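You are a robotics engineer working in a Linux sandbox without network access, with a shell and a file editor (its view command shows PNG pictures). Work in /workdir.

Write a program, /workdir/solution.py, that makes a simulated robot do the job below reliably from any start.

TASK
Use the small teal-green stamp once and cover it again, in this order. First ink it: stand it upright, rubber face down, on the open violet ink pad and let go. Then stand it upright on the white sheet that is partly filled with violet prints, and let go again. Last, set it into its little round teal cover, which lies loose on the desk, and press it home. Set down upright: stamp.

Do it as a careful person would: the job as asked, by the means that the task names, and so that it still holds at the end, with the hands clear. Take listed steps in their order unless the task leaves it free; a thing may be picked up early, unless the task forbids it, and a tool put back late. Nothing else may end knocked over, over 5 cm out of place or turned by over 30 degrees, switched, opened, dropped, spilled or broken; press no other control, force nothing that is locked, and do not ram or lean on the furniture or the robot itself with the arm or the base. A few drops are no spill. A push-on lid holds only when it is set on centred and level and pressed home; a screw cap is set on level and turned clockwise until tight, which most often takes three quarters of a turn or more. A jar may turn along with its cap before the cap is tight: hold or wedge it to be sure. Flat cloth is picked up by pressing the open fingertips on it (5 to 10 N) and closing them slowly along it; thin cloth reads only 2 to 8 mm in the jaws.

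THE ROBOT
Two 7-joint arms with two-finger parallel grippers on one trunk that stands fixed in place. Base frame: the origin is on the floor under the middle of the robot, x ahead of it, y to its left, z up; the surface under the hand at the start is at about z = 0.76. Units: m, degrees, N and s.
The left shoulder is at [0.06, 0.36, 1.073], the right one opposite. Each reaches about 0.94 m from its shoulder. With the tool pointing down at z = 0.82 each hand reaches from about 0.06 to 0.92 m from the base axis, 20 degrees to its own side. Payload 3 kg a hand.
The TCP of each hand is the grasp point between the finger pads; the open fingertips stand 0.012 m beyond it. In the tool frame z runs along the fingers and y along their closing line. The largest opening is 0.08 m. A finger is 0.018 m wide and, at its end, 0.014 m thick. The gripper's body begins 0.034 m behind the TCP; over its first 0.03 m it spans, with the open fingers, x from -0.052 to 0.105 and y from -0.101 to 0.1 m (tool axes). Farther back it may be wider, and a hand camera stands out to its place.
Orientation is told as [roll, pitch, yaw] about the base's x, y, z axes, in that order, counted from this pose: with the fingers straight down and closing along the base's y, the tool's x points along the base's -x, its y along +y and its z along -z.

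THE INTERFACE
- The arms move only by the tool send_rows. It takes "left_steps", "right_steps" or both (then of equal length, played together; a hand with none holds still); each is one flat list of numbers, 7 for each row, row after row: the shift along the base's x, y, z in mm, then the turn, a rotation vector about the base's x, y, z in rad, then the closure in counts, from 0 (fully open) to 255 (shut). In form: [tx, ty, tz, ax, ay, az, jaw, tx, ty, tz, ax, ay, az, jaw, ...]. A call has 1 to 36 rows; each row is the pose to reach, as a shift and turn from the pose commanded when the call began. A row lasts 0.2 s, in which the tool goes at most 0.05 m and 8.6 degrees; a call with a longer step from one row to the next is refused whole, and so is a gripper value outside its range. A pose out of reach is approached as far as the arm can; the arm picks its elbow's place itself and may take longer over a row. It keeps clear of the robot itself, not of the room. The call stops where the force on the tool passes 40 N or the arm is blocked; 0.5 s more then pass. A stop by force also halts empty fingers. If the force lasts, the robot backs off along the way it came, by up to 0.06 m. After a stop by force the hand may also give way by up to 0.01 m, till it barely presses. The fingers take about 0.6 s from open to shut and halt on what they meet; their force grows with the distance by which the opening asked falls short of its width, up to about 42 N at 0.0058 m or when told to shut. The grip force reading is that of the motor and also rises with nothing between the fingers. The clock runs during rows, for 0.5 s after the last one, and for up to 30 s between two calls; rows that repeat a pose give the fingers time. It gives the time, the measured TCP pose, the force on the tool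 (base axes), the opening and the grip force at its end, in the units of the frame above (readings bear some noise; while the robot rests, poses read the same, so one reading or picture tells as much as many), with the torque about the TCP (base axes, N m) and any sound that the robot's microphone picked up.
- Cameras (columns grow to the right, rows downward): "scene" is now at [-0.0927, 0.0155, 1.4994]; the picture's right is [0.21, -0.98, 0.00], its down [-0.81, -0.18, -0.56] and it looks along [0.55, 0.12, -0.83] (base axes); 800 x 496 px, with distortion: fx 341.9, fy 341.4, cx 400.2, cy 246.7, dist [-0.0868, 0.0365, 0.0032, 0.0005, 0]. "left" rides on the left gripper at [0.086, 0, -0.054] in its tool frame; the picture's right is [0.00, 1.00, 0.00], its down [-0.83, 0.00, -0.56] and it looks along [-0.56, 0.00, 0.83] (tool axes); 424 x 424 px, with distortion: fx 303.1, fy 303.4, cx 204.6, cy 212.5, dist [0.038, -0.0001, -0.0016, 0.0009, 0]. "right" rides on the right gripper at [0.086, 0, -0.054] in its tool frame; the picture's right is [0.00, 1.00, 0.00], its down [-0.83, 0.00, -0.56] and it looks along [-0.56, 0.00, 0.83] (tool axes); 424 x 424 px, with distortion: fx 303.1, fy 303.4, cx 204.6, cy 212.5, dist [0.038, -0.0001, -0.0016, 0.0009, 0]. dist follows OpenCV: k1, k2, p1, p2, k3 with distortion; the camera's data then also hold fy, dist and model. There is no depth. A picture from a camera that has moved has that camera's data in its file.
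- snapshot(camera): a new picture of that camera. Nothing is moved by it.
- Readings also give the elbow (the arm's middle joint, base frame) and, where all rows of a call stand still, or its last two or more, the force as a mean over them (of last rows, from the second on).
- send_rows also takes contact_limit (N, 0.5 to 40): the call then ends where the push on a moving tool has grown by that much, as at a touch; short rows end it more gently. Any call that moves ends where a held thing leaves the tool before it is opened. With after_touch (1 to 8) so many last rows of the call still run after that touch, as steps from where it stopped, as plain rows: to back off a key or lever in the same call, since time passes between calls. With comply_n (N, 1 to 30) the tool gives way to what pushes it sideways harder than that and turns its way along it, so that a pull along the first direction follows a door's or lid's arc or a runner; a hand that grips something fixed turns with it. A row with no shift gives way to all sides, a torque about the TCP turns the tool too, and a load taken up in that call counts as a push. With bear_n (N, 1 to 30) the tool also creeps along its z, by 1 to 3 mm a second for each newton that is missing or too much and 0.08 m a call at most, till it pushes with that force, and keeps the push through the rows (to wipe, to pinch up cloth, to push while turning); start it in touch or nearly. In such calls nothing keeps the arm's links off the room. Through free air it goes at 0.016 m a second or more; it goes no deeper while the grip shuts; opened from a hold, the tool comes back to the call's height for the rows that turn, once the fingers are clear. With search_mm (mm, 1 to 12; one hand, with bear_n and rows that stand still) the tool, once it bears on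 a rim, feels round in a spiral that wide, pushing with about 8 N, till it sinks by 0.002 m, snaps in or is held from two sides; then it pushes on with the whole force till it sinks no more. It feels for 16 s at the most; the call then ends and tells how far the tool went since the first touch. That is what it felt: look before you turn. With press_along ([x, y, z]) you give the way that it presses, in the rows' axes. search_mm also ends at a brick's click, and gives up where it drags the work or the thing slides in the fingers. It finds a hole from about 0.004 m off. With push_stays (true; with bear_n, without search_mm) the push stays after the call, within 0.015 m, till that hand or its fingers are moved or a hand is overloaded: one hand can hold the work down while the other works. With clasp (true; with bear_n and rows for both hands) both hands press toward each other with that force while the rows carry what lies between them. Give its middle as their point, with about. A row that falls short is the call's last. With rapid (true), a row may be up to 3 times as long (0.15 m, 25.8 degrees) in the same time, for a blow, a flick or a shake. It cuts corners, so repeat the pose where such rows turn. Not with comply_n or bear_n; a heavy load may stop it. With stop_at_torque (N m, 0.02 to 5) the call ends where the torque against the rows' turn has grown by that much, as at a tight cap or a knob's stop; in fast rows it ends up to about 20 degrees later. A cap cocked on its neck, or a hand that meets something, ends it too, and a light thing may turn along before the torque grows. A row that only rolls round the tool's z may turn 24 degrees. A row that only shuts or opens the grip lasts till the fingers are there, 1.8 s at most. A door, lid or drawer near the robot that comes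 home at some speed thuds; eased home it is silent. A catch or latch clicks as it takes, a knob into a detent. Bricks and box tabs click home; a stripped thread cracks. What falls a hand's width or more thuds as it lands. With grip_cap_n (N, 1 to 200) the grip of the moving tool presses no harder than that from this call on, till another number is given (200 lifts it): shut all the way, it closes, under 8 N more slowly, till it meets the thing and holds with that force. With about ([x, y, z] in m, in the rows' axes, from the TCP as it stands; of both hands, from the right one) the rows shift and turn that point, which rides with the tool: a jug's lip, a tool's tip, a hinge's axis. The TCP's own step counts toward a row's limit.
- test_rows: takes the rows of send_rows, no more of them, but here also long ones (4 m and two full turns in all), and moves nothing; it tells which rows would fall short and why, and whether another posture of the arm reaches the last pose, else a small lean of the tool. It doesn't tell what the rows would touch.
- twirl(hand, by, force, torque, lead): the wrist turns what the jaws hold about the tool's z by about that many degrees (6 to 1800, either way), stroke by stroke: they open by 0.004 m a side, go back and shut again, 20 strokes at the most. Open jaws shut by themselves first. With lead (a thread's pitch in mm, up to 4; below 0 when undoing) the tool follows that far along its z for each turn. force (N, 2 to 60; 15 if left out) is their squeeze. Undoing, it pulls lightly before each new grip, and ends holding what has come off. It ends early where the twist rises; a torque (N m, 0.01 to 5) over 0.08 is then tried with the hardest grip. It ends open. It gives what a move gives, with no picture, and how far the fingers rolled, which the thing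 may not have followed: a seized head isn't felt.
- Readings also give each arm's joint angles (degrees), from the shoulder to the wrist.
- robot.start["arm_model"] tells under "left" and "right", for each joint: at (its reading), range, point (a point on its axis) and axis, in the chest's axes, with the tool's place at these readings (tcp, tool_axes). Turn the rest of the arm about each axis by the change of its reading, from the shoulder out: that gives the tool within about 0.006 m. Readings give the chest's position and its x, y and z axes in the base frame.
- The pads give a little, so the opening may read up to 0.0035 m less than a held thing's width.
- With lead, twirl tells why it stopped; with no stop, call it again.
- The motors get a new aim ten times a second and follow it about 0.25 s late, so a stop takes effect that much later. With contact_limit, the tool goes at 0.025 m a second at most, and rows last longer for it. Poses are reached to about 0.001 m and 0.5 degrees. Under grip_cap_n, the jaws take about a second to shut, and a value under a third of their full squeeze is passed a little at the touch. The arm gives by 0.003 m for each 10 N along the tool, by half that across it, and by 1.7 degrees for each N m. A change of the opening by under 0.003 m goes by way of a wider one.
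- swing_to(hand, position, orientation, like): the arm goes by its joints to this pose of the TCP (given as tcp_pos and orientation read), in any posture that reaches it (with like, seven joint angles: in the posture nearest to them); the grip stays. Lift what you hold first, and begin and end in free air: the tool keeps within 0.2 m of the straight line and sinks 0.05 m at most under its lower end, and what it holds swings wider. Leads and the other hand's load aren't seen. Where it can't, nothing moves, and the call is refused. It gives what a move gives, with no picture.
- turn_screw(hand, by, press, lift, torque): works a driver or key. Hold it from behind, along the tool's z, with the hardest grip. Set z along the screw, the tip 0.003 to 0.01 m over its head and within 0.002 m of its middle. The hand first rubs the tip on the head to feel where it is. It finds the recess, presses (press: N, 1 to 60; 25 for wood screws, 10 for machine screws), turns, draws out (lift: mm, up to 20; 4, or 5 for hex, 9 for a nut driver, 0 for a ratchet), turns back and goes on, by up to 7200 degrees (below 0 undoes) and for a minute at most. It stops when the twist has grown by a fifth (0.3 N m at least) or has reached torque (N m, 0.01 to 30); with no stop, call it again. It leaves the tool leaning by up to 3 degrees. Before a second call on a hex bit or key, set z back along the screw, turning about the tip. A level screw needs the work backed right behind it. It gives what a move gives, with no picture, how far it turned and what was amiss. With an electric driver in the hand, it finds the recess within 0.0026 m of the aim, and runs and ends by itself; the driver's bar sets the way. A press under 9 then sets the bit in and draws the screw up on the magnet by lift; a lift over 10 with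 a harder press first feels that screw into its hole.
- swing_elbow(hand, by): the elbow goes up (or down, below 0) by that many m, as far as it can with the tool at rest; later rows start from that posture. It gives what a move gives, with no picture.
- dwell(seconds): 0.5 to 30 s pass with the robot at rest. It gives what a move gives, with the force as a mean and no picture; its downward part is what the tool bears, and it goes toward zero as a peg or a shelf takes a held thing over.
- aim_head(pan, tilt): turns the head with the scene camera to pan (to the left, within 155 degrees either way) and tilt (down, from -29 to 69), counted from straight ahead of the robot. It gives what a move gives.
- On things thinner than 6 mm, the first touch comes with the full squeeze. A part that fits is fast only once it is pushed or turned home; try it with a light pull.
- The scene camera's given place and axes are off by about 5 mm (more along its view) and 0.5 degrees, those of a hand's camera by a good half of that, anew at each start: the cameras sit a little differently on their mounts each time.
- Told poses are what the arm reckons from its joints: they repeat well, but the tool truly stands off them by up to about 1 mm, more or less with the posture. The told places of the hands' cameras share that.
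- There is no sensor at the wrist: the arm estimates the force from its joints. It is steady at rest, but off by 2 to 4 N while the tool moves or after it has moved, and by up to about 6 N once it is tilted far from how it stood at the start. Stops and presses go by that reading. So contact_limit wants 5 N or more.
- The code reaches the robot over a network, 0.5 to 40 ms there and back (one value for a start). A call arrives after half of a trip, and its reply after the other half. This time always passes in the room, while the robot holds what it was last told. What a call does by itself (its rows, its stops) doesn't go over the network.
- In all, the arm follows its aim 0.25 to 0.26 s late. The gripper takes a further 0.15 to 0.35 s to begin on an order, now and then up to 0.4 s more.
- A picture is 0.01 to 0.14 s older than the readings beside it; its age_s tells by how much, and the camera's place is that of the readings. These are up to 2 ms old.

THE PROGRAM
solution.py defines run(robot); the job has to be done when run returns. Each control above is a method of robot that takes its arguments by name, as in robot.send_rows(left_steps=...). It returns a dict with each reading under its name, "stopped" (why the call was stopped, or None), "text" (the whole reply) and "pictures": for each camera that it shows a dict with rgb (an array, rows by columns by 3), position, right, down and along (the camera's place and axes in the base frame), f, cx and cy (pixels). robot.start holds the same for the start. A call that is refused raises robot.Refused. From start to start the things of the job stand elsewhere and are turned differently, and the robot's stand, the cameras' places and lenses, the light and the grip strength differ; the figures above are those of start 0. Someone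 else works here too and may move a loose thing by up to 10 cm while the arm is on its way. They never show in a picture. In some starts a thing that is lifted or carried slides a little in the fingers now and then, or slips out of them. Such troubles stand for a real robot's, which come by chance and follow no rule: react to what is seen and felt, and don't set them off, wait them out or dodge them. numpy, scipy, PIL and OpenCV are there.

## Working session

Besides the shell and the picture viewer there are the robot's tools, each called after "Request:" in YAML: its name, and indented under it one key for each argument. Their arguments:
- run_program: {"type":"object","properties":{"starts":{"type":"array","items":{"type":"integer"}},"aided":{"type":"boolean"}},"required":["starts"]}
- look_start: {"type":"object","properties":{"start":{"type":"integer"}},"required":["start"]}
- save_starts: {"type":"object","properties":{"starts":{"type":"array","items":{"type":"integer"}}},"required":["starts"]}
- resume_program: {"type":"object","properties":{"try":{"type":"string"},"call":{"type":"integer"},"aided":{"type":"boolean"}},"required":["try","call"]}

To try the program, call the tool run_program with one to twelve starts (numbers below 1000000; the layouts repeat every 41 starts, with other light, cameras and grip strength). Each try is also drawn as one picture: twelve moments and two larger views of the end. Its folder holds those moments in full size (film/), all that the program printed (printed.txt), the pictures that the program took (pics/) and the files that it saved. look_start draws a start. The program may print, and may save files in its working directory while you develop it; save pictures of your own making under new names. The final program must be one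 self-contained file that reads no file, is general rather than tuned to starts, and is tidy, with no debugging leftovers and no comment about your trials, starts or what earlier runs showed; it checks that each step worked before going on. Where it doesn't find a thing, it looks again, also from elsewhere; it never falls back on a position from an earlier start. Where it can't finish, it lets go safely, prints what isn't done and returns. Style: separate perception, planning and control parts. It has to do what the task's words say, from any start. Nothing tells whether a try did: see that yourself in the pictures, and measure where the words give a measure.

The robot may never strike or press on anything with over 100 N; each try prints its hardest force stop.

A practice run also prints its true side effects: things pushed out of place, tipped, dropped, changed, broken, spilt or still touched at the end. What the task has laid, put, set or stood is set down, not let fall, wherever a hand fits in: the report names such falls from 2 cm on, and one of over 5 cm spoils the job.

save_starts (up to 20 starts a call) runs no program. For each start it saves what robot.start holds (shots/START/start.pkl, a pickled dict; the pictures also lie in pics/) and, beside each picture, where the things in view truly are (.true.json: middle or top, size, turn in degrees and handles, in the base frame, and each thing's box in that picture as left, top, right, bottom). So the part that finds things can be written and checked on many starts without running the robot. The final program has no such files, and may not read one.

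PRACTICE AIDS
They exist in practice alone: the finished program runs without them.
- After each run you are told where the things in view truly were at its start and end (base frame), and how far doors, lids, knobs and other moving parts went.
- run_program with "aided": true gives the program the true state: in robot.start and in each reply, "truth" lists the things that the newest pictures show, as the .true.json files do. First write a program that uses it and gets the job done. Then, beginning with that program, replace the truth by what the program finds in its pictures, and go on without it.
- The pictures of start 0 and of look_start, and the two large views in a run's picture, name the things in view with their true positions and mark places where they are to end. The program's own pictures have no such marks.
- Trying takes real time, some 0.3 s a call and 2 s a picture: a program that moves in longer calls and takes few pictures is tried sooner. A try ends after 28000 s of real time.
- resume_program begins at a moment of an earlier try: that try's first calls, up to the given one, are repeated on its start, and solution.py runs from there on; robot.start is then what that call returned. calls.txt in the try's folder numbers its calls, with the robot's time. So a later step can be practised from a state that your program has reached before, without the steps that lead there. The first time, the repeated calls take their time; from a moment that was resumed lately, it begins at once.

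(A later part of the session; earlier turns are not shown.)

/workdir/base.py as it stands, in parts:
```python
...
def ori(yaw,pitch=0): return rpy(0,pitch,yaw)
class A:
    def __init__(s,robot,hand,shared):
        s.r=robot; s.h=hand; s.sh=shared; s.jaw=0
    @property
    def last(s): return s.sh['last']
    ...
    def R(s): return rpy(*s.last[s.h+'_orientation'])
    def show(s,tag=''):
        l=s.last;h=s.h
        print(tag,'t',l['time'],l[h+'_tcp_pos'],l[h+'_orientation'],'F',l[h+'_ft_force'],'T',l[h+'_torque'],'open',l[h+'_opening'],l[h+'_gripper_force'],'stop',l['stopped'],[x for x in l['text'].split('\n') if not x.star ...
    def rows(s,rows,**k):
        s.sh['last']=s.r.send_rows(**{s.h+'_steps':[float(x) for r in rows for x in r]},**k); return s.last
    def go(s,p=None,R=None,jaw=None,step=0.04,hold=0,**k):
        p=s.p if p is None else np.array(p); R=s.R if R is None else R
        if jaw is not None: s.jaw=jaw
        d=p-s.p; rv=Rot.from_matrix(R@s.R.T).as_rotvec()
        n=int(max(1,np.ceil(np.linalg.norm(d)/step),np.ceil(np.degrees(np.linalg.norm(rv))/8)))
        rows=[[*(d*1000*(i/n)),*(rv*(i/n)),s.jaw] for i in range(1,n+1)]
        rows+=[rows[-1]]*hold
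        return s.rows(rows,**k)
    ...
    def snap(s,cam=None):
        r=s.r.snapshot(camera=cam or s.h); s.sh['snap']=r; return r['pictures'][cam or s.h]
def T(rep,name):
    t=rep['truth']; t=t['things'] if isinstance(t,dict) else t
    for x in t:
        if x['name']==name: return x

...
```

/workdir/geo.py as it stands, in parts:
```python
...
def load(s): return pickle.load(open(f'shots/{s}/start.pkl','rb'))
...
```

```bash
cd /workdir; cut -c1-170 runs/005_start1/printed.txt | head -44; cat > sheet.py <<'E'
import sys,cv2,glob,numpy as np,os
def sheet(files,out,cols=4,size=400,crop=None):
    ims=[]
    for f in files:
        im=cv2.imread(f)
        if 'scene' not in f: im=im[::-1,::-1]
        if crop: im=im[crop[1]:crop[3],crop[0]:crop[2]]
        im=cv2.resize(im,(size,size),interpolation=cv2.INTER_CUBIC); cv2.putText(im,os.path.basename(f)[:-4],(3,15),0,.5,(0,255,255)); ims.append(im)
    while len(ims)%cols: ims.append(np.zeros_like(ims[0]))
    cv2.imwrite(out,np.vstack([np.hstack(ims[i:i+cols]) for i in range(0,len(ims),cols)]))
if __name__=='__main__':
    fs=sorted(glob.glob(sys.argv[1]+'/pics/*.png'))[3:]
    sheet(fs,'v/a.png',5,320)
E
python3 sheet.py runs/005_start1
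```

```text
park t 1.9 [0.4496, -0.4002, 1.0501] [0.2, 0.0, 0.1] F [0.3, -0.4, -1.0] T [0.14, -0.02, -0.13] open 0.0801 0.0 stop None []
above t 3.5 [0.6297, 0.1685, 0.9] [0.1, 0.0, 0.0] F [-0.4, 0.8, 0.1] T [-0.16, 0.14, -0.06] open 0.0801 0.0 stop None []
above t 5.1 [0.63, 0.1691, 0.8305] [0.0, 0.0, 0.0] F [0.2, 1.0, 0.1] T [-0.21, 0.02, -0.16] open 0.0801 0.2 stop None []
side t 6.5 [0.6297, 0.1685, 0.8098] [-0.3, -30.0, -0.2] F [-1.2, -2.4, -1.0] T [0.23, -0.04, 0.02] open 0.0801 0.0 stop None []
side t 7.9 [0.6291, 0.169, 0.8095] [0.3, 0.0, 0.1] F [-0.9, -1.4, -2.5] T [0.11, -0.06, -0.17] open 0.0389 0.0 stop None []
down t 8.6 [0.6311, 0.1696, 0.805] [-0.2, 0.0, 0.2] F [-1.3, -0.7, 1.8] T [0.05, -0.1, -0.13] open 0.0389 0.0 stop None []
grip t 11.3 [0.6311, 0.1696, 0.805] [-0.2, 0.0, 0.2] F [-1.2, -0.8, 1.1] T [0.08, -0.13, -0.09] open 0.0147 7.8 stop None []
([0.63, 0.17, 0.78], 1, [0.76, 0.8])
down t 13.5 [0.63, 0.169, 0.7954] [0.3, -0.1, -0.3] F [0.5, 0.7, 0.1] T [-0.11, 0.07, -0.12] open 0.0387 0.1 stop None []
grip t 16.2 [0.63, 0.1691, 0.7954] [0.3, -0.1, -0.3] F [0.7, 0.4, 0.3] T [-0.12, 0.12, -0.07] open 0.0176 8.2 stop None []
([0.63, 0.169, 0.78], 0, [0.76, 0.8])
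down t 18.3 [0.6298, 0.1686, 0.7896] [-0.2, 0.0, 0.3] F [-1.3, -0.6, 0.1] T [0.04, -0.22, 0.03] open 0.0396 0.1 stop None []
grip t 20.8 [0.6299, 0.1686, 0.7896] [-0.2, 0.0, 0.3] F [-0.3, -0.3, -0.3] T [-0.01, -0.11, -0.09] open 0.0189 8.7 stop None []
([0.63, 0.169, 0.78], 0, [0.76, 0.8])
down t 22.6 [0.6298, 0.1685, 0.7855] [0.2, -0.1, -0.2] F [-0.2, -0.6, -0.2] T [0.12, -0.03, -0.06] open 0.0389 0.0 stop None []
grip t 25.1 [0.6297, 0.1693, 0.7855] [0.1, -0.1, -0.1] F [0.8, -0.4, -0.8] T [0.15, 0.19, -0.11] open 0.0211 8.5 stop None []
([0.63, 0.169, 0.78], 0, [0.76, 0.8])
down t 27.1 [0.6304, 0.1687, 0.78] [0.1, -0.1, -0.1] F [2.1, 0.4, 0.4] T [-0.09, 0.05, -0.01] open 0.0392 0.0 stop None []
grip t 29.3 [0.6304, 0.1687, 0.7797] [0.1, 0.0, -0.1] F [0.9, 0.4, -0.3] T [0.0, -0.1, -0.1] open 0.0249 9.1 stop None []
([0.63, 0.169, 0.78], 0, [0.76, 0.8])
down t 31.3 [0.6295, 0.1689, 0.7748] [0.1, 0.0, -0.1] F [0.4, -0.1, -0.3] T [0.0, 0.02, 0.13] open 0.0387 0.1 stop None []
grip t 33.4 [0.6294, 0.1691, 0.7747] [0.0, 0.0, -0.1] F [0.2, 0.3, -0.4] T [-0.07, 0.02, -0.16] open 0.0251 9.8 stop None []
([0.63, 0.169, 0.78], 0, [0.76, 0.8])
down t 35.4 [0.6305, 0.1694, 0.7877] [0.0, 0.0, -0.1] F [-0.4, -0.2, -1.2] T [0.11, -0.05, -0.26] open 0.0389 0.0 stop None []
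grip t 37.5 [0.6303, 0.1686, 0.7872] [0.0, 0.0, 0.2] F [0.9, -1.3, -0.4] T [0.21, 0.18, -0.12] open 0.0198 21.0 stop None []
lift t 38.9 [0.6301, 0.1689, 0.8198] [0.0, 0.4, -0.2] F [0.5, 1.1, -0.7] T [-0.04, 0.11, -0.17] open 0.0198 20.7 stop None []
([0.63, 0.169, 0.813], 1, [0.793, 0.833])
over t 40.9 [0.685, 0.0948, 0.8201] [-0.1, -0.2, -0.1] F [0.6, 1.0, -1.3] T [-0.1, 0.04, -0.23] open 0.0187 21.3 stop None []
([0.685, 0.095, 0.81], 6, [0.788, 0.831])
over t 42.0 [0.6851, 0.0933, 0.8001] [0.0, -0.3, 0.3] F [-1.1, -0.9, -0.1] T [0.11, -0.01, -0.11] open 0.0187 20.8 stop None []
([0.685, 0.094, 0.79], 6, [0.768, 0.811])
press 0.799 t 43.1 [0.6851, 0.0933, 0.7992] [0.0, -0.2, 0.4] F [-0.2, -0.4, -0.6] T [0.0, -0.09, -0.14] open 0.0187 20.3 stop None []
([0.685, 0.094, 0.788], 6, [0.767, 0.81]) ([0.685, 0.094, 0.763], 0, [0.76, 0.766])
press 0.798 t 44.2 [0.685, 0.0935, 0.7981] [0.0, -0.2, 0.4] F [0.7, 0.5, -0.3] T [-0.13, 0.05, -0.12] open 0.0187 20.5 stop None []
([0.685, 0.094, 0.787], 6, [0.766, 0.809]) ([0.685, 0.094, 0.763], 0, [0.76, 0.766])
press 0.797 t 45.4 [0.6852, 0.0935, 0.797] [0.0, -0.2, 0.4] F [1.2, 0.9, -0.1] T [-0.19, 0.16, 0.04] open 0.0187 20.5 stop None []
([0.685, 0.094, 0.786], 6, [0.765, 0.808]) ([0.685, 0.094, 0.763], 0, [0.76, 0.766])
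press 0.796 t 46.5 [0.6853, 0.0936, 0.7961] [0.0, -0.2, 0.4] F [1.2, 0.2, 0.5] T [0.04, 0.19, -0.02] open 0.0187 20.8 stop None []
([0.685, 0.094, 0.785], 6, [0.764, 0.807]) ([0.685, 0.094, 0.763], 0, [0.76, 0.766])
press 0.795 t 47.6 [0.685, 0.0934, 0.7952] [0.0, -0.2, 0.4] F [0.6, 0.1, -0.1] T [0.02, 0.05, -0.08] open 0.0187 20.6 stop None []
([0.685, 0.094, 0.784], 6, [0.763, 0.806]) ([0.685, 0.092, 0.763], 0, [0.76, 0.766])
press 0.794 t 48.7 [0.6852, 0.0935, 0.7944] [0.0, -0.2, 0.4] F [0.6, 0.1, -0.7] T [0.05, 0.12, -0.12] open 0.0187 20.7 stop None []
([0.685, 0.094, 0.783], 6, [0.762, 0.805]) ([0.685, 0.092, 0.763], 0, [0.76, 0.766])
press 0.793 t 49.8 [0.6851, 0.0934, 0.7931] [0.0, -0.2, 0.4] F [0.9, 0.3, -0.6] T [-0.05, 0.1, -0.12] open 0.0187 20.8 stop None []
```

View /workdir/v/a.png

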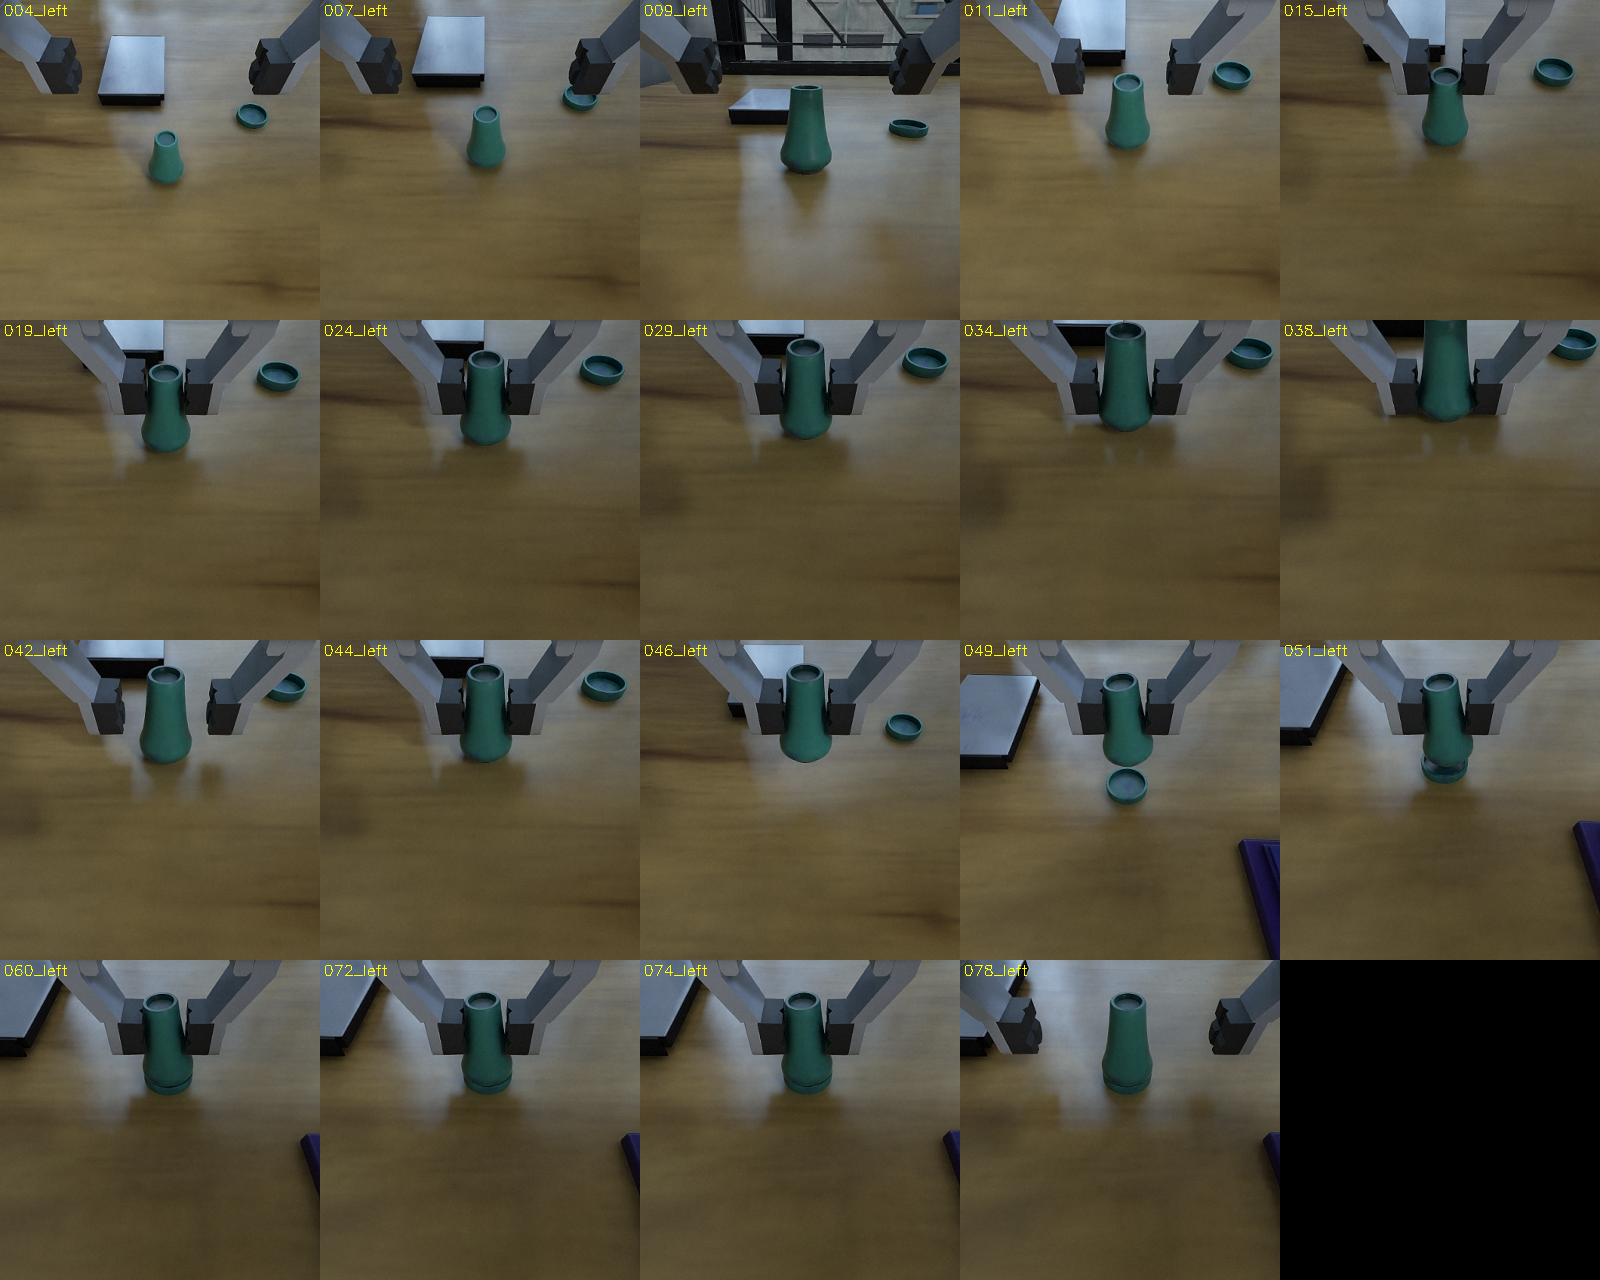

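```bash
cd /workdir; python3 - <<'E'
from sheet import *
d='runs/005_start1/pics/'
sheet([d+f'{n}_left.png' for n in ['009','042','046','049','051','078']],'v/a.png',3,540,crop=(125,20,305,200+20))
E
```

```text
(no output)
```

View /workdir/v/a.png

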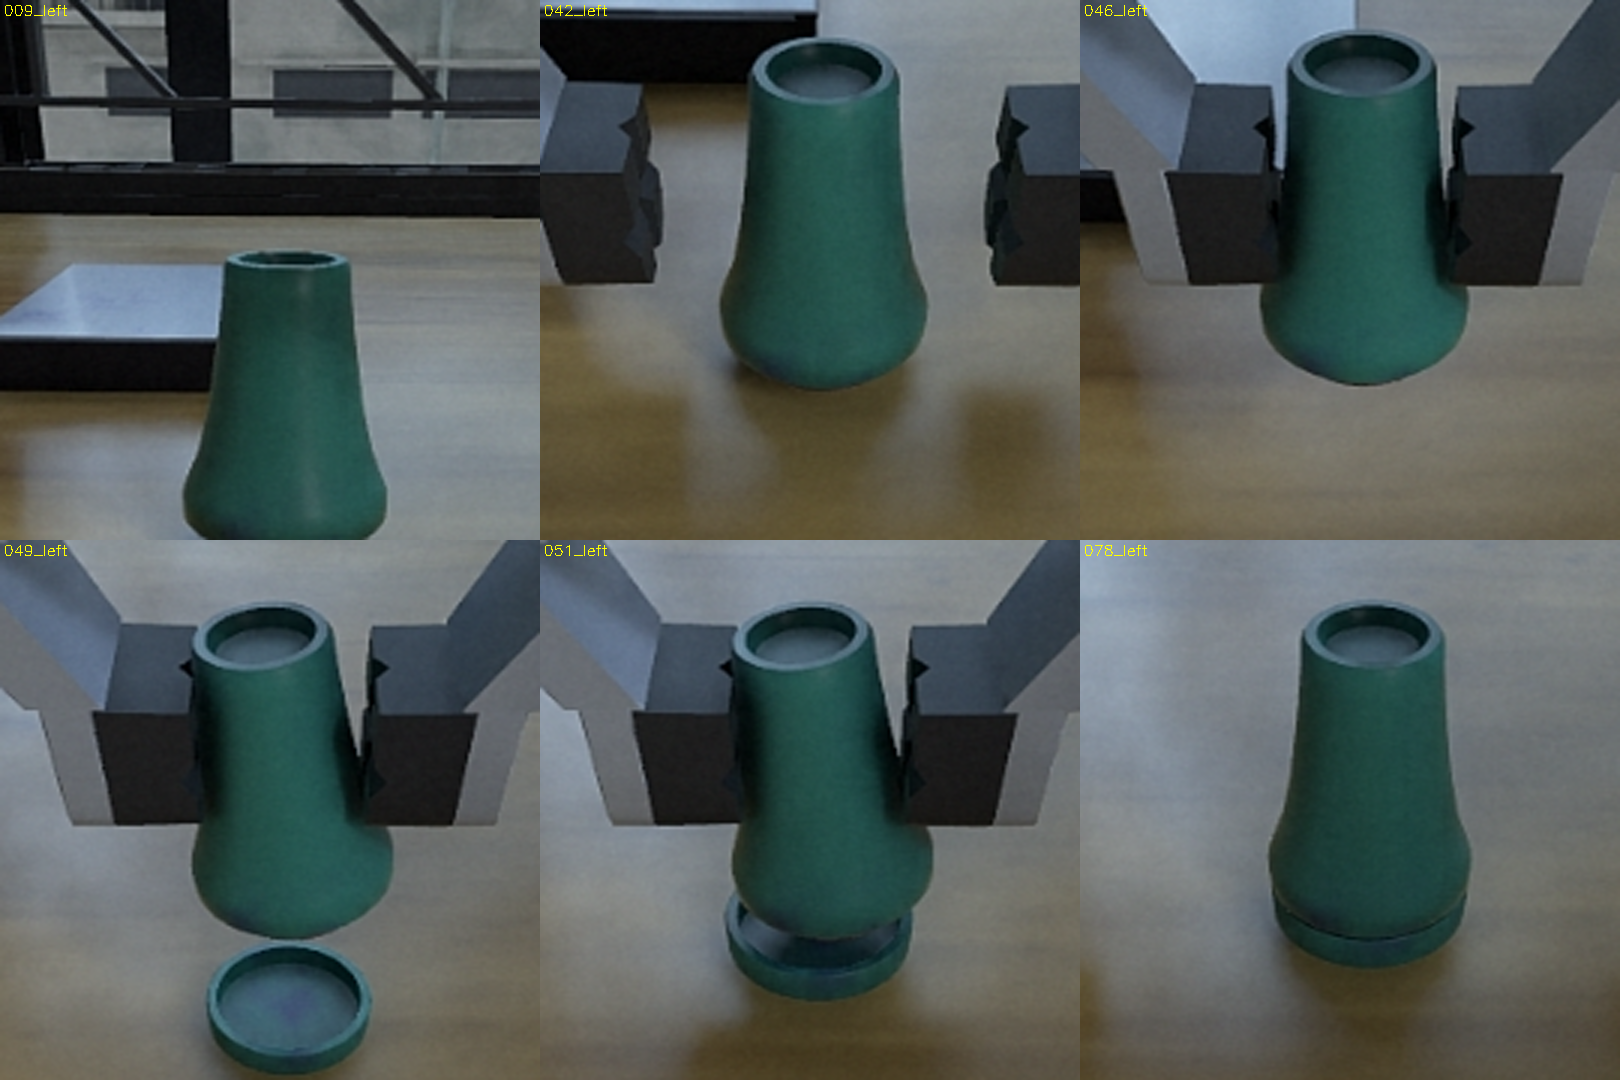

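```bash
cd /workdir; python3 - <<'E'
s=open('base.py').read()
s=s.replace("""        s.r=robot; s.h=hand; s.sh=shared; s.jaw=0""","""        s.r=robot; s.h=hand; s.sh=shared; s.jaw=0; s.cp=s.p; s.cR=s.R; s.log=[]""")
s=s.replace("""        s.sh['last']=s.r.send_rows(**{s.h+'_steps':[float(x) for r in rows for x in r]},**k); return s.last""","""        q0=s.last[s.h+'_joint angles']; p0,R0_=s.cp,s.cR
        s.sh['last']=s.r.send_rows(**{s.h+'_steps':[float(x) for r in rows for x in r]},**k)
        if s.last['stopped']: s.cp=s.p; s.cR=s.R
        else: s.cp=s.cp+np.array(rows[-1][:3])/1000; s.cR=Rot.from_rotvec(rows[-1][3:6]).as_matrix()@s.cR
        s.log.append((q0,p0,R0_,rows,s.last[s.h+'_joint angles'],s.p,s.R,s.last['stopped']))
        return s.last""")
s=s.replace("p=s.p if p is None else np.array(p); R=s.R if R is None else R","p=s.cp if p is None else np.array(p); R=s.cR if R is None else R")
s=s.replace("d=p-s.p; rv=Rot.from_matrix(R@s.R.T).as_rotvec()","d=p-s.cp; rv=Rot.from_matrix(R@s.cR.T).as_rotvec()")
s=s.replace("'stop',l['stopped']","'q',l[h+'_joint angles'],'stop',l['stopped']")
open('base.py','w').write(s)
E
cat > e1.py <<'E'
def run(robot):
    sh={'last':robot.start}; L=A(robot,'left',sh); Rr=A(robot,'right',sh)
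    Rr.go([0.55,-0.30,1.05]); Rr.go(None,ori(90,0)); Rr.go([0.55,-0.22,1.08],ori(90,-56)); Rr.show('look')
    L.go([0.58,0.15,1.0],ori(0)); L.show('l'); L.snap('right'); L.snap('scene')
    L.go(None,ori(-90)); L.show('l'); L.snap('right'); L.snap('scene')
    L.go(None,ori(-180)); L.show('l'); L.snap('right'); L.snap('scene')
    Rr.go([0.55,-0.30,1.05],ori(90,0)); Rr.go([0.4,-0.45,1.05],ori(0))
    L.go([0.75,0.2,0.9],ori(-190,20)); L.show('tilt'); L.snap(); L.snap('scene')
    L.go([0.85,0.22,0.86],ori(-189,45)); L.show('tilt'); L.snap(); L.snap('scene')
    for x in [0.90,0.92,0.935,0.945,0.955]:
        L.go([x,0.246,0.83],ori(-187.3,50)); L.show('far %.3f'%x)
    L.snap(); L.snap('scene')
    L.go([0.942,0.246,0.80],ori(-187.3,45),step=0.01); L.show('far low'); L.snap()
    L.go([0.942,0.246,0.79],ori(-187.3,45),step=0.01); L.show('far low')
    L.go([0.942,0.246,0.79],ori(-187.3,40),step=0.01); L.show('far low 40')
    L.go([0.942,0.246,0.79],ori(-187.3,35),step=0.01); L.show('far low 35')
    L.go([0.88,0.12,0.86],ori(-196,45)); L.show('back')
    for pitch in [40,50,60]:
        L.go([0.88,0.12,0.83],ori(-196,pitch)); L.show('back')
        L.go([0.88,0.12,0.77],None,step=0.005,contact_limit=6); L.show('touch %d'%pitch)
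        L.go(L.cp+[0,0,0.03])
    L.go([0.8,0.1,0.9],ori(-196,0)); L.go([0.7,0.1,0.9],ori(-100,0)); L.go([0.62,0.28,0.9],ori(0,0));L.go([0.62,0.28,0.9],ori(90,0)); L.show('wall')
    L.go([0.62,0.30,0.86],ori(90,-20)); L.show('wall'); L.snap('scene'); L.snap()
    L.go([0.62,0.25,0.9],ori(0,0))
    L.go([0.66,0.25,0.9],ori(-10,0))
    for pitch in [25,35,45]:
        L.go([0.66,0.25,0.86],ori(-10,-pitch)); L.show('back')
        L.go([0.66,0.25,0.77],None,step=0.005,contact_limit=6); L.show('touch cam low %d'%pitch)
        L.go(L.cp+[0,0,0.03])
    pickle.dump((robot.start['arm_model'],L.log,Rr.log),open('log.pkl','wb'))
E
cat base.py e1.py > solution.py
```

```text
(no output)
```

Request:
run_program:
  starts: [15]
  aided: true

```text
start 15: the program ran to its end; ended at 76 s after 60 calls; force stops 2, the hardest at 40 N; side effects: none; picture: runs/006_start15/film.png
truly, at the start (base frame, m): teal smile stamp middle [0.835, 0.232, 0.78], turned 11.0 degrees; violet ink pad middle [0.522, 0.245, 0.766], turned 168.0 degrees; half stamped sheet middle [0.673, -0.091, 0.76], its own corners [[0.513, -0.005, 0.76], [0.539, -0.214, 0.76], [0.834, -0.177, 0.76], [0.808, 0.031, 0.761]], 100% lying open; cover of the teal stamp middle [0.576, 0.06, 0.763], turned 33.0 degrees; pink wink stamp middle [0.688, 0.035, 0.782], turned -50.0 degrees; lid of the violet ink pad middle [0.75, 0.3, 0.766], turned -90.0 degrees; cover of the pink stamp middle [0.688, 0.035, 0.763], turned -50.0 degrees; cream heart stamp middle [0.721, 0.041, 0.782], turned -100.0 degrees; cover of the cream stamp middle [0.721, 0.041, 0.763], turned -100.0 degrees
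truly, at the end (base frame, m): teal smile stamp middle [0.835, 0.232, 0.78], turned 11.0 degrees; violet ink pad middle [0.522, 0.246, 0.766], turned 169.0 degrees; half stamped sheet middle [0.673, -0.091, 0.76], its own corners [[0.513, -0.005, 0.76], [0.539, -0.214, 0.76], [0.834, -0.177, 0.76], [0.808, 0.031, 0.761]], 100% lying open; cover of the teal stamp middle [0.576, 0.06, 0.763], turned 33.0 degrees; lid of the violet ink pad middle [0.75, 0.3, 0.766], turned -90.0 degrees; pink wink stamp middle [0.688, 0.035, 0.782], turned -50.0 degrees; cream heart stamp middle [0.721, 0.041, 0.782], turned -100.0 degrees; lid of the red ink pad middle [0.59, -0.63, 0.77], turned -86.0 degrees; red ink pad middle [0.59, -0.628, 0.766], turned -86.0 degrees; lid of the green ink pad middle [0.585, -0.75, 0.77], turned -93.0 degrees
, 0.2804, 0.9003] [0.1, 0.2, 90.4] F [-0.4, -0.3, -0.3] T [0.03, -0.11, -0.05] open 0.0799 0.1 q [27.5, 17.8, -19.6, 123.7, 9.5, 39.9, 91.9] stop None ['stops so far: 2, the hardest at 40 N']
wall t 57.9 [0.6202, 0.3006, 0.8604] [0.1, -19.6, 90.3] F [-1.6, -0.8, 1.6] T [0.15, -0.24, -0.09] open 0.0799 0.0 q [37.8, 25.8, -28.3, 121.6, -11.3, 40.2, 110.8] stop None ['stops so far: 2, the hardest at 40 N']
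back t 63.1 [0.6593, 0.2499, 0.8604] [-0.1, -25.0, -10.0] F [-1.7, -2.4, 0.5] T [0.24, -0.17, 0.08] open 0.0799 0.1 q [11.1, 24.7, -0.4, 130.6, 1.6, -0.3, -1.0] stop None ['stops so far: 2, the hardest at 40 N']
touch cam low 25 t 67.3 [0.6604, 0.2503, 0.7751] [-0.1, -24.8, -10.0] F [-0.6, -1.6, 0.9] T [0.31, -0.07, 0.27] open 0.0799 0.0 q [10.5, 37.7, 0.2, 126.3, 1.6, -8.9, -1.1] stop stopped in row 18 (left hand): the force on the tool passed its limit at 40 N (the readings are from after the stop); the commanded pose is now the measured one ['stops so far: 3, the hardest at 40 N', 'stopped in row 18 (left hand): the force on the tool passed its limit at 40 N (the readings are from after the stop); the commanded pose is now the measured one']
back t 68.9 [0.6601, 0.2498, 0.86] [0.2, -35.0, -10.3] F [-1.7, -3.1, -0.7] T [0.39, -0.49, 0.23] open 0.0799 0.0 q [11.1, 27.2, -0.3, 134.0, 1.7, -16.2, -1.1] stop None ['stops so far: 3, the hardest at 40 N']
touch cam low 35 t 72.7 [0.66, 0.25, 0.7843] [0.3, -34.8, -10.2] F [-1.2, -2.7, -1.0] T [0.36, -0.46, 0.35] open 0.0799 0.1 q [10.7, 39.4, 0.1, 129.4, 1.5, -23.6, -1.0] stop stopped in row 17 (left hand): the force on the tool changed by as much as was asked; the commanded pose now lies on the row's line, as far along as the tool got ['stops so far: 3, the hardest at 40 N', "stopped in row 17 (left hand): the force on the tool changed by as much as was asked; the commanded pose now lies on the row's line, as far along as the tool got"]
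back t 74.3 [0.6596, 0.2507, 0.8605] [-0.5, -45.1, -9.7] F [-2.4, -3.2, -0.8] T [0.35, -0.44, 0.58] open 0.0799 0.0 q [9.6, 31.3, 0.9, 135.8, 0.6, -32.2, -0.4] stop None ['stops so far: 3, the hardest at 40 N']
touch cam low 45 t 75.5 [0.6605, 0.2501, 0.8506] [-0.5, -45.1, -9.7] F [-2.3, -3.2, 0.3] T [0.31, -0.34, 0.42] open 0.0799 0.1 q [9.6, 33.0, 1.0, 135.0, 0.6, -33.1, -0.4] stop None ['left hand out of reach, approached as far as the arm can: row 3 (row 3: joint 6 at its end (1 is at the shoulder); short by 0.005 m and 0.0 degrees)', 'stops so far: 3, the hardest at 40 N']
```

```bash
cd /workdir; cut -c1-330 runs/006_start15/printed.txt | sed 's/T \[[^]]*\] open [0-9.]* [0-9.]*//' | head -21; ls runs/006_start15 runs/006_start15/pics | tr '\n' ' '; python3 - <<'E'
import cv2,glob,numpy as np
d='runs/006_start15/pics/'
r=sorted(glob.glob(d+'*right.png'))[1:]; s=sorted(glob.glob(d+'*scene.png'))[1:]
top=np.hstack([cv2.resize(cv2.imread(f)[::-1,::-1],(530,530)) for f in r[:3]])
mid=np.hstack([cv2.imread(f)[0:330,0:530] for f in s[:3]])
bot=np.hstack([cv2.imread(f)[0:330,0:530] for f in s[4:7]])
cv2.imwrite('v/a.png',np.vstack([top,mid,bot]))
E
```

```text
look t 6.5 [0.5504, -0.2199, 1.0804] [-0.6, -55.7, 90.5] F [-0.8, -1.3, 0.6]  q [20.6, -5.1, -20.7, 131.0, 59.6, 69.6, -121.0] stop None []
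l t 8.3 [0.5798, 0.1496, 0.9997] [0.0, 0.0, 0.0] F [-1.0, 0.1, 0.3]  q [9.0, 6.9, 13.4, 121.1, -2.0, 52.2, 23.5] stop None []
l t 11.2 [0.5796, 0.1501, 0.9997] [-0.2, 0.1, -90.1] F [-0.1, 1.7, 0.7]  q [4.2, 7.1, 18.2, 121.0, -2.8, 52.5, -66.1] stop None []
l t 14.2 [0.5798, 0.1499, 1.0002] [0.0, 0.1, 180.0] F [-0.6, -1.2, -0.3]  q [-0.8, 7.2, 23.3, 121.2, -3.7, 52.2, -155.4] stop None []
tilt t 20.9 [0.7494, 0.1996, 0.9008] [0.0, 19.8, 170.1] F [-2.1, 0.1, 0.7]  q [-2.1, 33.4, 15.6, 105.4, -21.3, 23.7, -162.2] stop None []
tilt t 22.3 [0.8497, 0.2194, 0.8597] [-0.1, 44.8, 170.7] F [0.0, -2.3, 1.4]  q [8.9, 52.0, -3.6, 89.7, -30.2, -7.4, -149.8] stop None []
far 0.900 t 24.0 [0.8996, 0.2449, 0.8298] [0.1, 50.0, 172.8] F [-1.7, -3.7, -0.4]  q [6.9, 65.0, -4.4, 72.7, -28.9, -8.9, -149.6] stop None []
far 0.920 t 24.7 [0.9196, 0.244, 0.8313] [0.1, 50.0, 172.8] F [-1.3, -4.4, -0.4]  q [3.9, 68.9, 0.7, 64.6, -30.0, -4.0, -152.5] stop None []
far 0.935 t 26.1 [0.9344, 0.2457, 0.8303] [0.1, 50.0, 172.8] F [-2.3, -2.4, 0.6]  q [1.8, 73.0, 4.8, 57.5, -30.2, -0.3, -155.9] stop None []
far 0.945 t 26.8 [0.9446, 0.2459, 0.8308] [0.1, 50.0, 172.8] F [-3.0, -4.0, 0.8]  q [0.9, 76.3, 7.8, 51.5, -29.8, 3.0, -158.9] stop None []
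far 0.955 t 27.7 [0.954, 0.2459, 0.8297] [0.1, 50.0, 172.8] F [-3.7, -3.0, -0.6]  q [0.5, 80.5, 10.9, 44.1, -28.9, 6.5, -162.6] stop None []
far low t 29.0 [0.9419, 0.2462, 0.8006] [0.1, 45.1, 172.9] F [-2.5, -2.6, 0.3]  q [0.0, 80.1, 11.8, 46.9, -29.0, 9.3, -163.1] stop None []
far low t 29.9 [0.9418, 0.2455, 0.7902] [0.1, 45.0, 172.8] F [-1.3, -2.5, 0.6]  q [0.2, 82.4, 12.1, 44.2, -28.8, 9.8, -163.8] stop None []
far low 40 t 30.6 [0.9411, 0.2463, 0.7897] [0.0, 40.0, 172.8] F [-0.6, -2.1, -0.4]  q [-0.2, 82.3, 14.9, 42.2, -27.5, 17.3, -167.2] stop None []
far low 35 t 31.3 [0.9418, 0.2458, 0.7896] [0.0, 34.9, 172.7] F [-1.9, -1.7, -1.1]  q [0.9, 85.8, 17.5, 33.2, -24.9, 27.9, -171.9] stop None []
back t 32.7 [0.8798, 0.1208, 0.8596] [-0.3, 45.0, 163.9] F [-2.4, -1.3, 0.4]  q [9.6, 61.1, 5.4, 72.5, -31.2, 1.8, -154.9] stop None []
back t 33.6 [0.8795, 0.1198, 0.8299] [0.1, 39.9, 164.0] F [-1.7, -1.6, -0.3]  q [7.3, 64.8, 10.3, 68.4, -30.7, 8.5, -158.8] stop None []
touch 40 t 36.6 [0.8801, 0.1197, 0.7749] [0.1, 39.9, 164.0] F [-1.4, -0.6, 0.7]  q [8.3, 72.9, 9.2, 61.6, -31.1, 6.9, -158.5] stop stopped in row 12 (left hand): the force on the tool passed its limit at 40 N (the readings are from after the stop); the commanded pose is now the measured one 
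back t 38.4 [0.8799, 0.1202, 0.8302] [0.3, 50.1, 164.1] F [-2.0, -2.6, -0.7]  q [13.6, 66.4, -2.0, 69.6, -32.6, -7.2, -148.2] stop None ['stops so far: 1, the hardest at 40 N']
touch 50 t 41.6 [0.8801, 0.1202, 0.7744] [0.1, 50.1, 164.1] F [-0.9, -2.8, -0.3]  q [14.4, 75.3, -3.8, 61.6, -31.9, -8.3, -147.1] stop stopped in row 12 (left hand): the force on the tool changed by as much as was asked; the commanded pose now lies on the row's line, as far along as the tool g
back t 43.4 [0.8798, 0.1209, 0.8293] [-0.1, 59.9, 163.9] F [-3.0, -3.8, -1.0]  q [24.4, 72.0, -20.7, 68.3, -23.3, -21.6, -140.3] stop None ['stops so far: 1, the hardest at 40 N']
runs/006_start15: calls.txt film film.png log.pkl pics printed.txt solution.py  runs/006_start15/pics: 000_left.json 000_left.png 000_right.json 000_right.png 000_scene.json 000_scene.png 006_right.json 006_right.png 007_scene.json 007_scene.png 009_right.json 009_right.png 010_scene.json 010_scene.png 012_right.json 012_right.png 013_scene.json 013_scene.png 018_left.json 018_left.png 019_scene.json 019_scene.png 021_left.json 021_left.png 022_scene.json 022_scene.png 029_left.json 029_left.png 030_scene.json 030_scene.png 032_left.json 032_left.png 056_scene.json 056_scene.png 057_left.json 057_left.png 
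```

View /workdir/v/a.png

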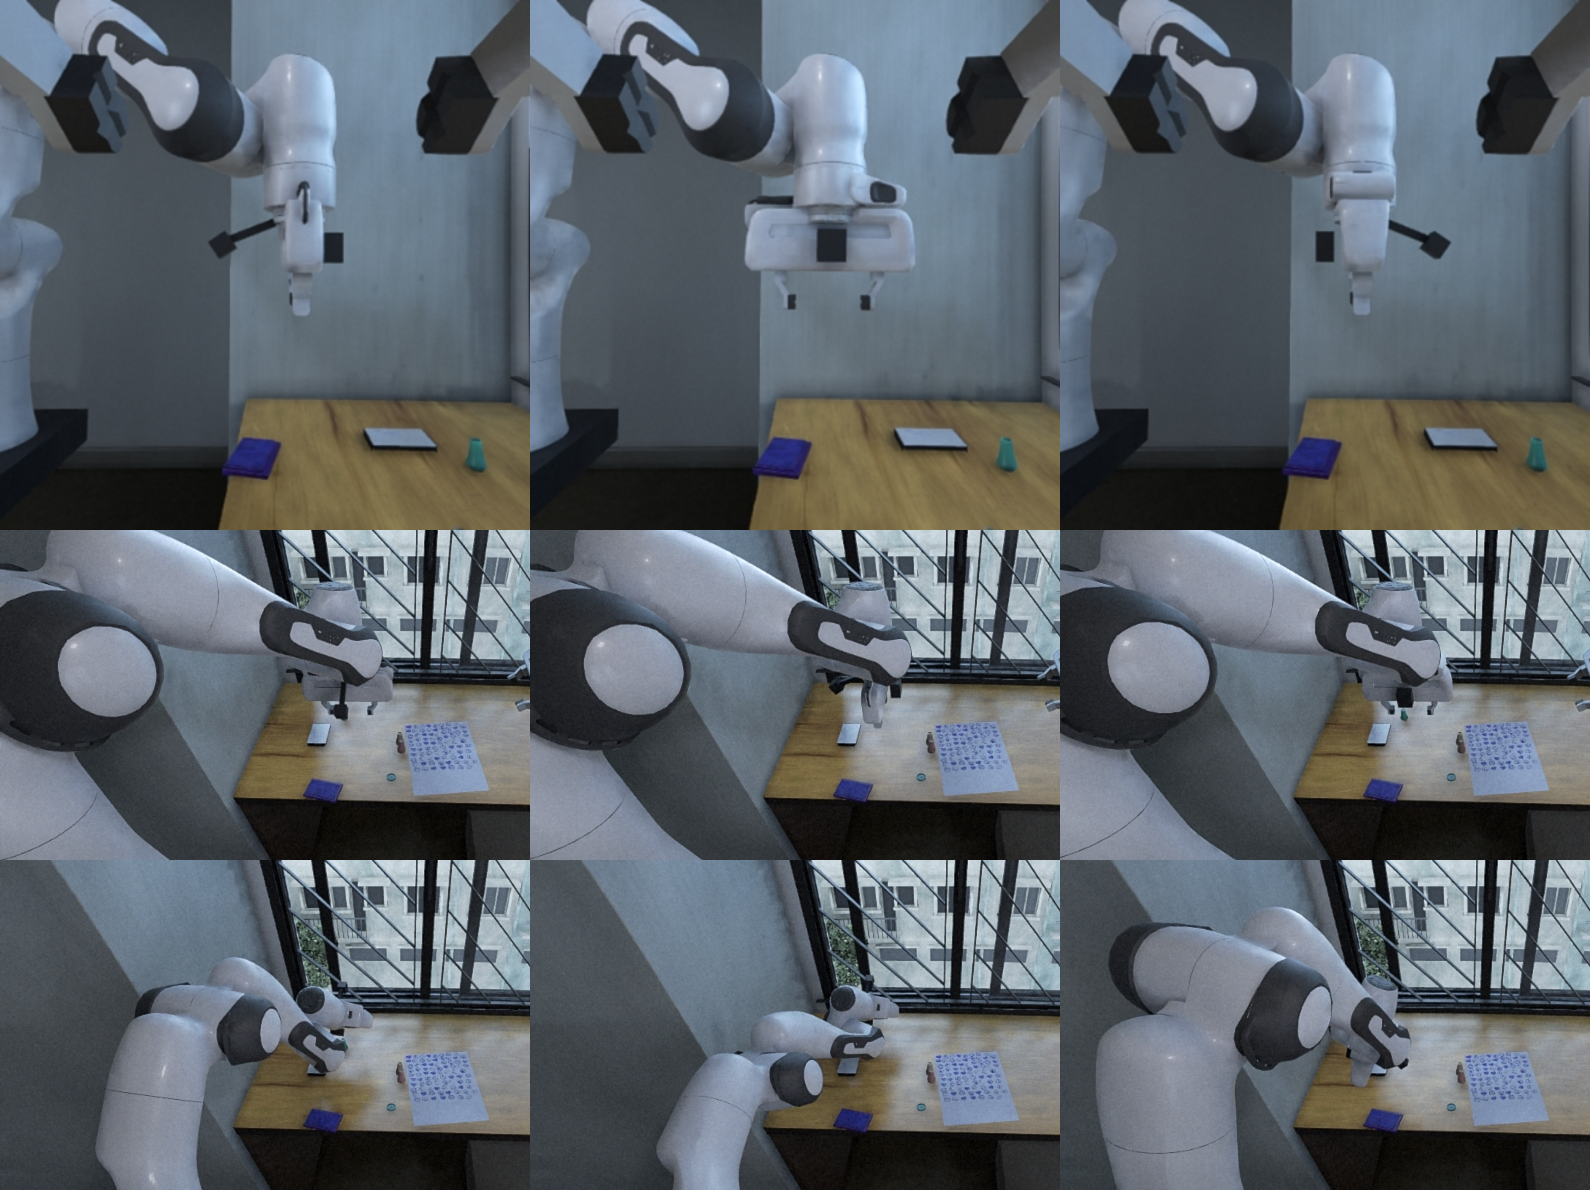

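```bash
cd /workdir; cut -c1-200 runs/006_start15/printed.txt | sed 's/T \[[^]]*\] open [0-9.]* [0-9.]*//' | sed -n 22,23p; cat > kin.py <<'E'
import numpy as np,pickle
from scipy.spatial.transform import Rotation as Rot
def rotm(a,t):
    K=np.array([[0,-a[2],a[1]],[a[2],0,-a[0]],[-a[1],a[0],0]]); return np.eye(3)+np.sin(t)*K+(1-np.cos(t))*K@K
class K:
    def __init__(s,m,chest):
        s.at=np.radians(m['at']); s.pt=np.array(m['point'])+chest; s.ax=np.array(m['axis']); s.ax/=np.linalg.norm(s.ax,axis=1)[:,None]
        s.tcp=np.array(m['tcp'])+chest; s.R=np.array(m['tool_axes']).T; s.rng=np.radians(m['range'])
    def fk(s,q):
        R=np.eye(3);t=np.zeros(3);P=[];Z=[]
        for i in range(7):
            P.append(R@s.pt[i]+t);Z.append(R@s.ax[i])
            M=rotm(s.ax[i],q[i]-s.at[i]); t=t+R@(s.pt[i]-M@s.pt[i]); R=R@M
        return R@s.tcp+t,R@s.R,np.array(P),np.array(Z)
    def ik(s,q,p,R,W=np.ones(7),pull=None):
        q=q.copy()
        for it in range(30):
            c,Rc,P,Z=s.fk(q); e=np.r_[p-c,Rot.from_matrix(R@Rc.T).as_rotvec()]
            if np.abs(e).max()<1e-4: break
            J=np.vstack([np.cross(Z,c-P).T,Z.T])*W
            q+=W*(J.T@np.linalg.solve(J@J.T+1e-5*np.eye(6),e))
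        return q
if __name__=='__main__':
    m,L,Rr=pickle.load(open('runs/006_start15/log.pkl','rb'))
    for h,log in [('left',L),('right',Rr)]:
        k=K(m[h],np.array([0,0,1.073]))
        for q0,p0,R0,rows,q1,p1,R1,stop in log:
            if stop: continue
            q=np.radians(q0)
            for r in rows: q=k.ik(q,p0+np.array(r[:3])/1000,Rot.from_rotvec(r[3:6]).as_matrix()@R0)
            c=k.fk(np.radians(q1))
            print(len(rows),np.round(np.degrees(q)-q1,1), np.round((c[0]-p1)*1000,1), 'elbow err',np.round((k.fk(q)[2][3]-c[2][3])*1000))
E
python3 kin.py
```

```text
touch 60 t 45.0 [0.8806, 0.1196, 0.8113] [0.0, 59.8, 163.9] F [-2.3, -3.0, -0.2]  q [24.3, 75.1, -21.2, 65.3, -22.2, -21.6, -140.1] stop stopped in row 6 (left han
wall t 56.8 [0.6198, 0.2804, 0.9003] [0.1, 0.2, 90.4] F [-0.4, -0.3, -0.3]  q [27.5, 17.8, -19.6, 123.7, 9.5, 39.9, 91.9] stop None ['stops so far: 2, the hardest
5 [-0.4 -0.   0.2  0.  -0.   0.  -0.1] [-0.2 -0.9  0.1] elbow err [0. 0. 0.]
12 [-0.2 -0.   0.2  0.1 -0.  -0.2  0.1] [-0.1 -0.1  0.1] elbow err [-0.  0.  0.]
12 [-0.2  0.1  0.2 -0.1  0.   0.1 -0. ] [-0.1  0.4 -0.3] elbow err [ 1.  0. -0.]
6 [ 0.4 -0.  -0.4  0.1  0.3 -0.4 -0.2] [ 0.   0.8 -1. ] elbow err [-0. -1.  0.]
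4 [ 0.5  0.1 -0.5  0.   0.9 -0.4 -0.3] [-0.3  1.1 -0.5] elbow err [-0. -2. -0.]
2 [-0.1 -0.1  0.3  0.1  0.7  0.1 -1.1] [ 0.1  0.3 -0.2] elbow err [-0.  0.  0.]
1 [-0.3  0.3  0.2 -0.1 -0.1 -0.1 -0.3] [ 0.4 -0.4  0.8] elbow err [ 0.  1. -1.]
1 [-0.   0.1  0.2 -0.3  0.   0.2 -0.2] [-0.2  0.8 -0.9] elbow err [ 0. -0. -1.]
1 [-0.   0.2  0.1 -0.3 -0.   0.  -0.1] [-0.   0.5 -1. ] elbow err [-0. -0. -1.]
1 [-0.   0.3  0.3 -0.5  0.   0.3 -0.3] [0.4 0.3 0.4] elbow err [-0. -0. -2.]
4 [ 0.1  0.1 -0.  -0.2  0.2  0.2 -0.3] [ 0.  -0.3  0.2] elbow err [-0. -0. -1.]
2 [ 0.   0.   0.1 -0.   0.1  0.  -0.2] [ 0.2  1.  -0.1] elbow err [-0. -0. -0.]
1 [ 0.   0.5  0.4 -0.8  0.   0.5 -0.4] [0.2 0.1 0.4] elbow err [-0. -1. -2.]
1 [-0.1 -0.1  0.1  0.2 -0.2 -0.2  0.1] [ 0.1 -0.5  0.6] elbow err [0. 1. 0.]
4 [-2.2  0.6  2.8 -1.1 -6.5  1.1  4.1] [0.  0.5 0.4] elbow err [ 2.  8. -3.]
1 [ 0.1  0.1 -0.2 -0.1  0.1 -0.1 -0. ] [-0.3 -0.3 -0.2] elbow err [ 0. -0. -0.]
1 [ 0.   0.1  0.  -0.3  0.3  0.2 -0.3] [ 0.  -0.8  0.2] elbow err [ 0. -0. -1.]
2 [ 0.2 -0.  -0.3 -0.1  0.   0.2  0.2] [-0.5 -0.9 -0.5] elbow err [-0. -1.  0.]
1 [ 0.1 -0.1 -0.  -0.   0.5  0.  -0.4] [-0.4 -0.6 -0.2] elbow err [-0. -1.  0.]
2 [ 0.4  0.2 -0.9 -0.2 -0.3 -0.2  1.2] [-0.4 -1.1 -0.5] elbow err [-0. -1. -0.]
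1 [-0.3 -0.1  0.5  0.   0.   0.  -0.5] [ 0.3  0.7 -0.5] elbow err [0. 1. 0.]
8 [-1.   0.5  2.1 -0.1 -1.9  0.3  0.6] [0.7 0.5 0.7] elbow err [ 1.  3. -2.]
12 [-0.   0.2  0.1 -0.3  0.1  0.3 -0.5] [ 0.2 -0.2 -0.3] elbow err [ 1. -0. -1.]
13 [ 0.8 -0.  -0.7  0.  -0.2 -0.2 -0.1] [-0.4  0.8 -0.4] elbow err [-0. -1.  0.]
12 [-2.  -0.2  2.1  0.  -1.3 -0.2  0.6] [ 0.1  0.3 -0. ] elbow err [1. 3. 0.]
3 [ 0.2 -0.   0.   0.1 -0.7 -0.2  0.4] [ 0.1  0.4 -0. ] elbow err [-0. -1.  0.]
12 [ 0.2  0.  -0.2 -0.1 -0.2  0.3  0.4] [ 0.1 -1.1  0.3] elbow err [ 0. -0. -0.]
2 [ 0.2 -0.  -0.2  0.  -0.1 -0.1  0.3] [-0.2 -0.4 -0.5] elbow err [-0. -0.  0.]
4 [ 0.4  0.1 -0.4 -0.1  0.1 -0.   0.1] [ 0.2 -0.5  0.3] elbow err [ 0. -1. -1.]
1 [ 0.1 -0.1  0.  -0.   0.1  0.2  0. ] [0.3 0.9 0.2] elbow err [-0. -1.  0.]
2 [-0.4 -0.   0.4  0.1  0.  -0.1  0.1] [0.3 0.1 0.2] elbow err [0. 1. 0.]
1 [ 0.2 -0.  -0.1 -0.   0.3  0.2 -0.1] [ 0.2 -0.7  0.3] elbow err [-0. -0.  0.]
2 [ 0.7  0.1 -0.5 -0.1  0.6  0.2 -0.3] [ 0.  -0.3 -0.1] elbow err [-0. -2. -0.]
18 [ 0.5 13.7 -0.5 -6.6  0.4 -7.  -0.3] [-0.1 -0.9  0.2] elbow err [ 44. -10. -63.]
1 [ 0.6 13.4 -0.4 -5.5  0.4 -7.9 -0.4] [0.3 0.1 0.4] elbow err [ 49. -11. -58.]
5 [ 0.5  0.  -0.4 -0.  -0.3  0.   0.3] [ 0.1 -0.6  0.5] elbow err [ 0. -0. -0.]
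12 [ 0.7 -0.  -0.7  0.1  0.  -0.3  0.4] [-0.1  0.2  0.1] elbow err [-0. -1. -0.]
8 [ 0.6  0.1 -0.7  0.1  0.2  0.2  0.1] [-0.1  0.4  0.4] elbow err [ 1. -0. -0.]
8 [ 0.6 -0.  -0.5  0.  -0.3  0.2  0.2] [ 0.2 -0.1  0.2] elbow err [ 0. -0. -0.]
12 [-1.   0.1  1.  -0.   0.7 -0.1 -0.8] [-0.5  0.  -0.3] elbow err [1. 3. 0.]
```

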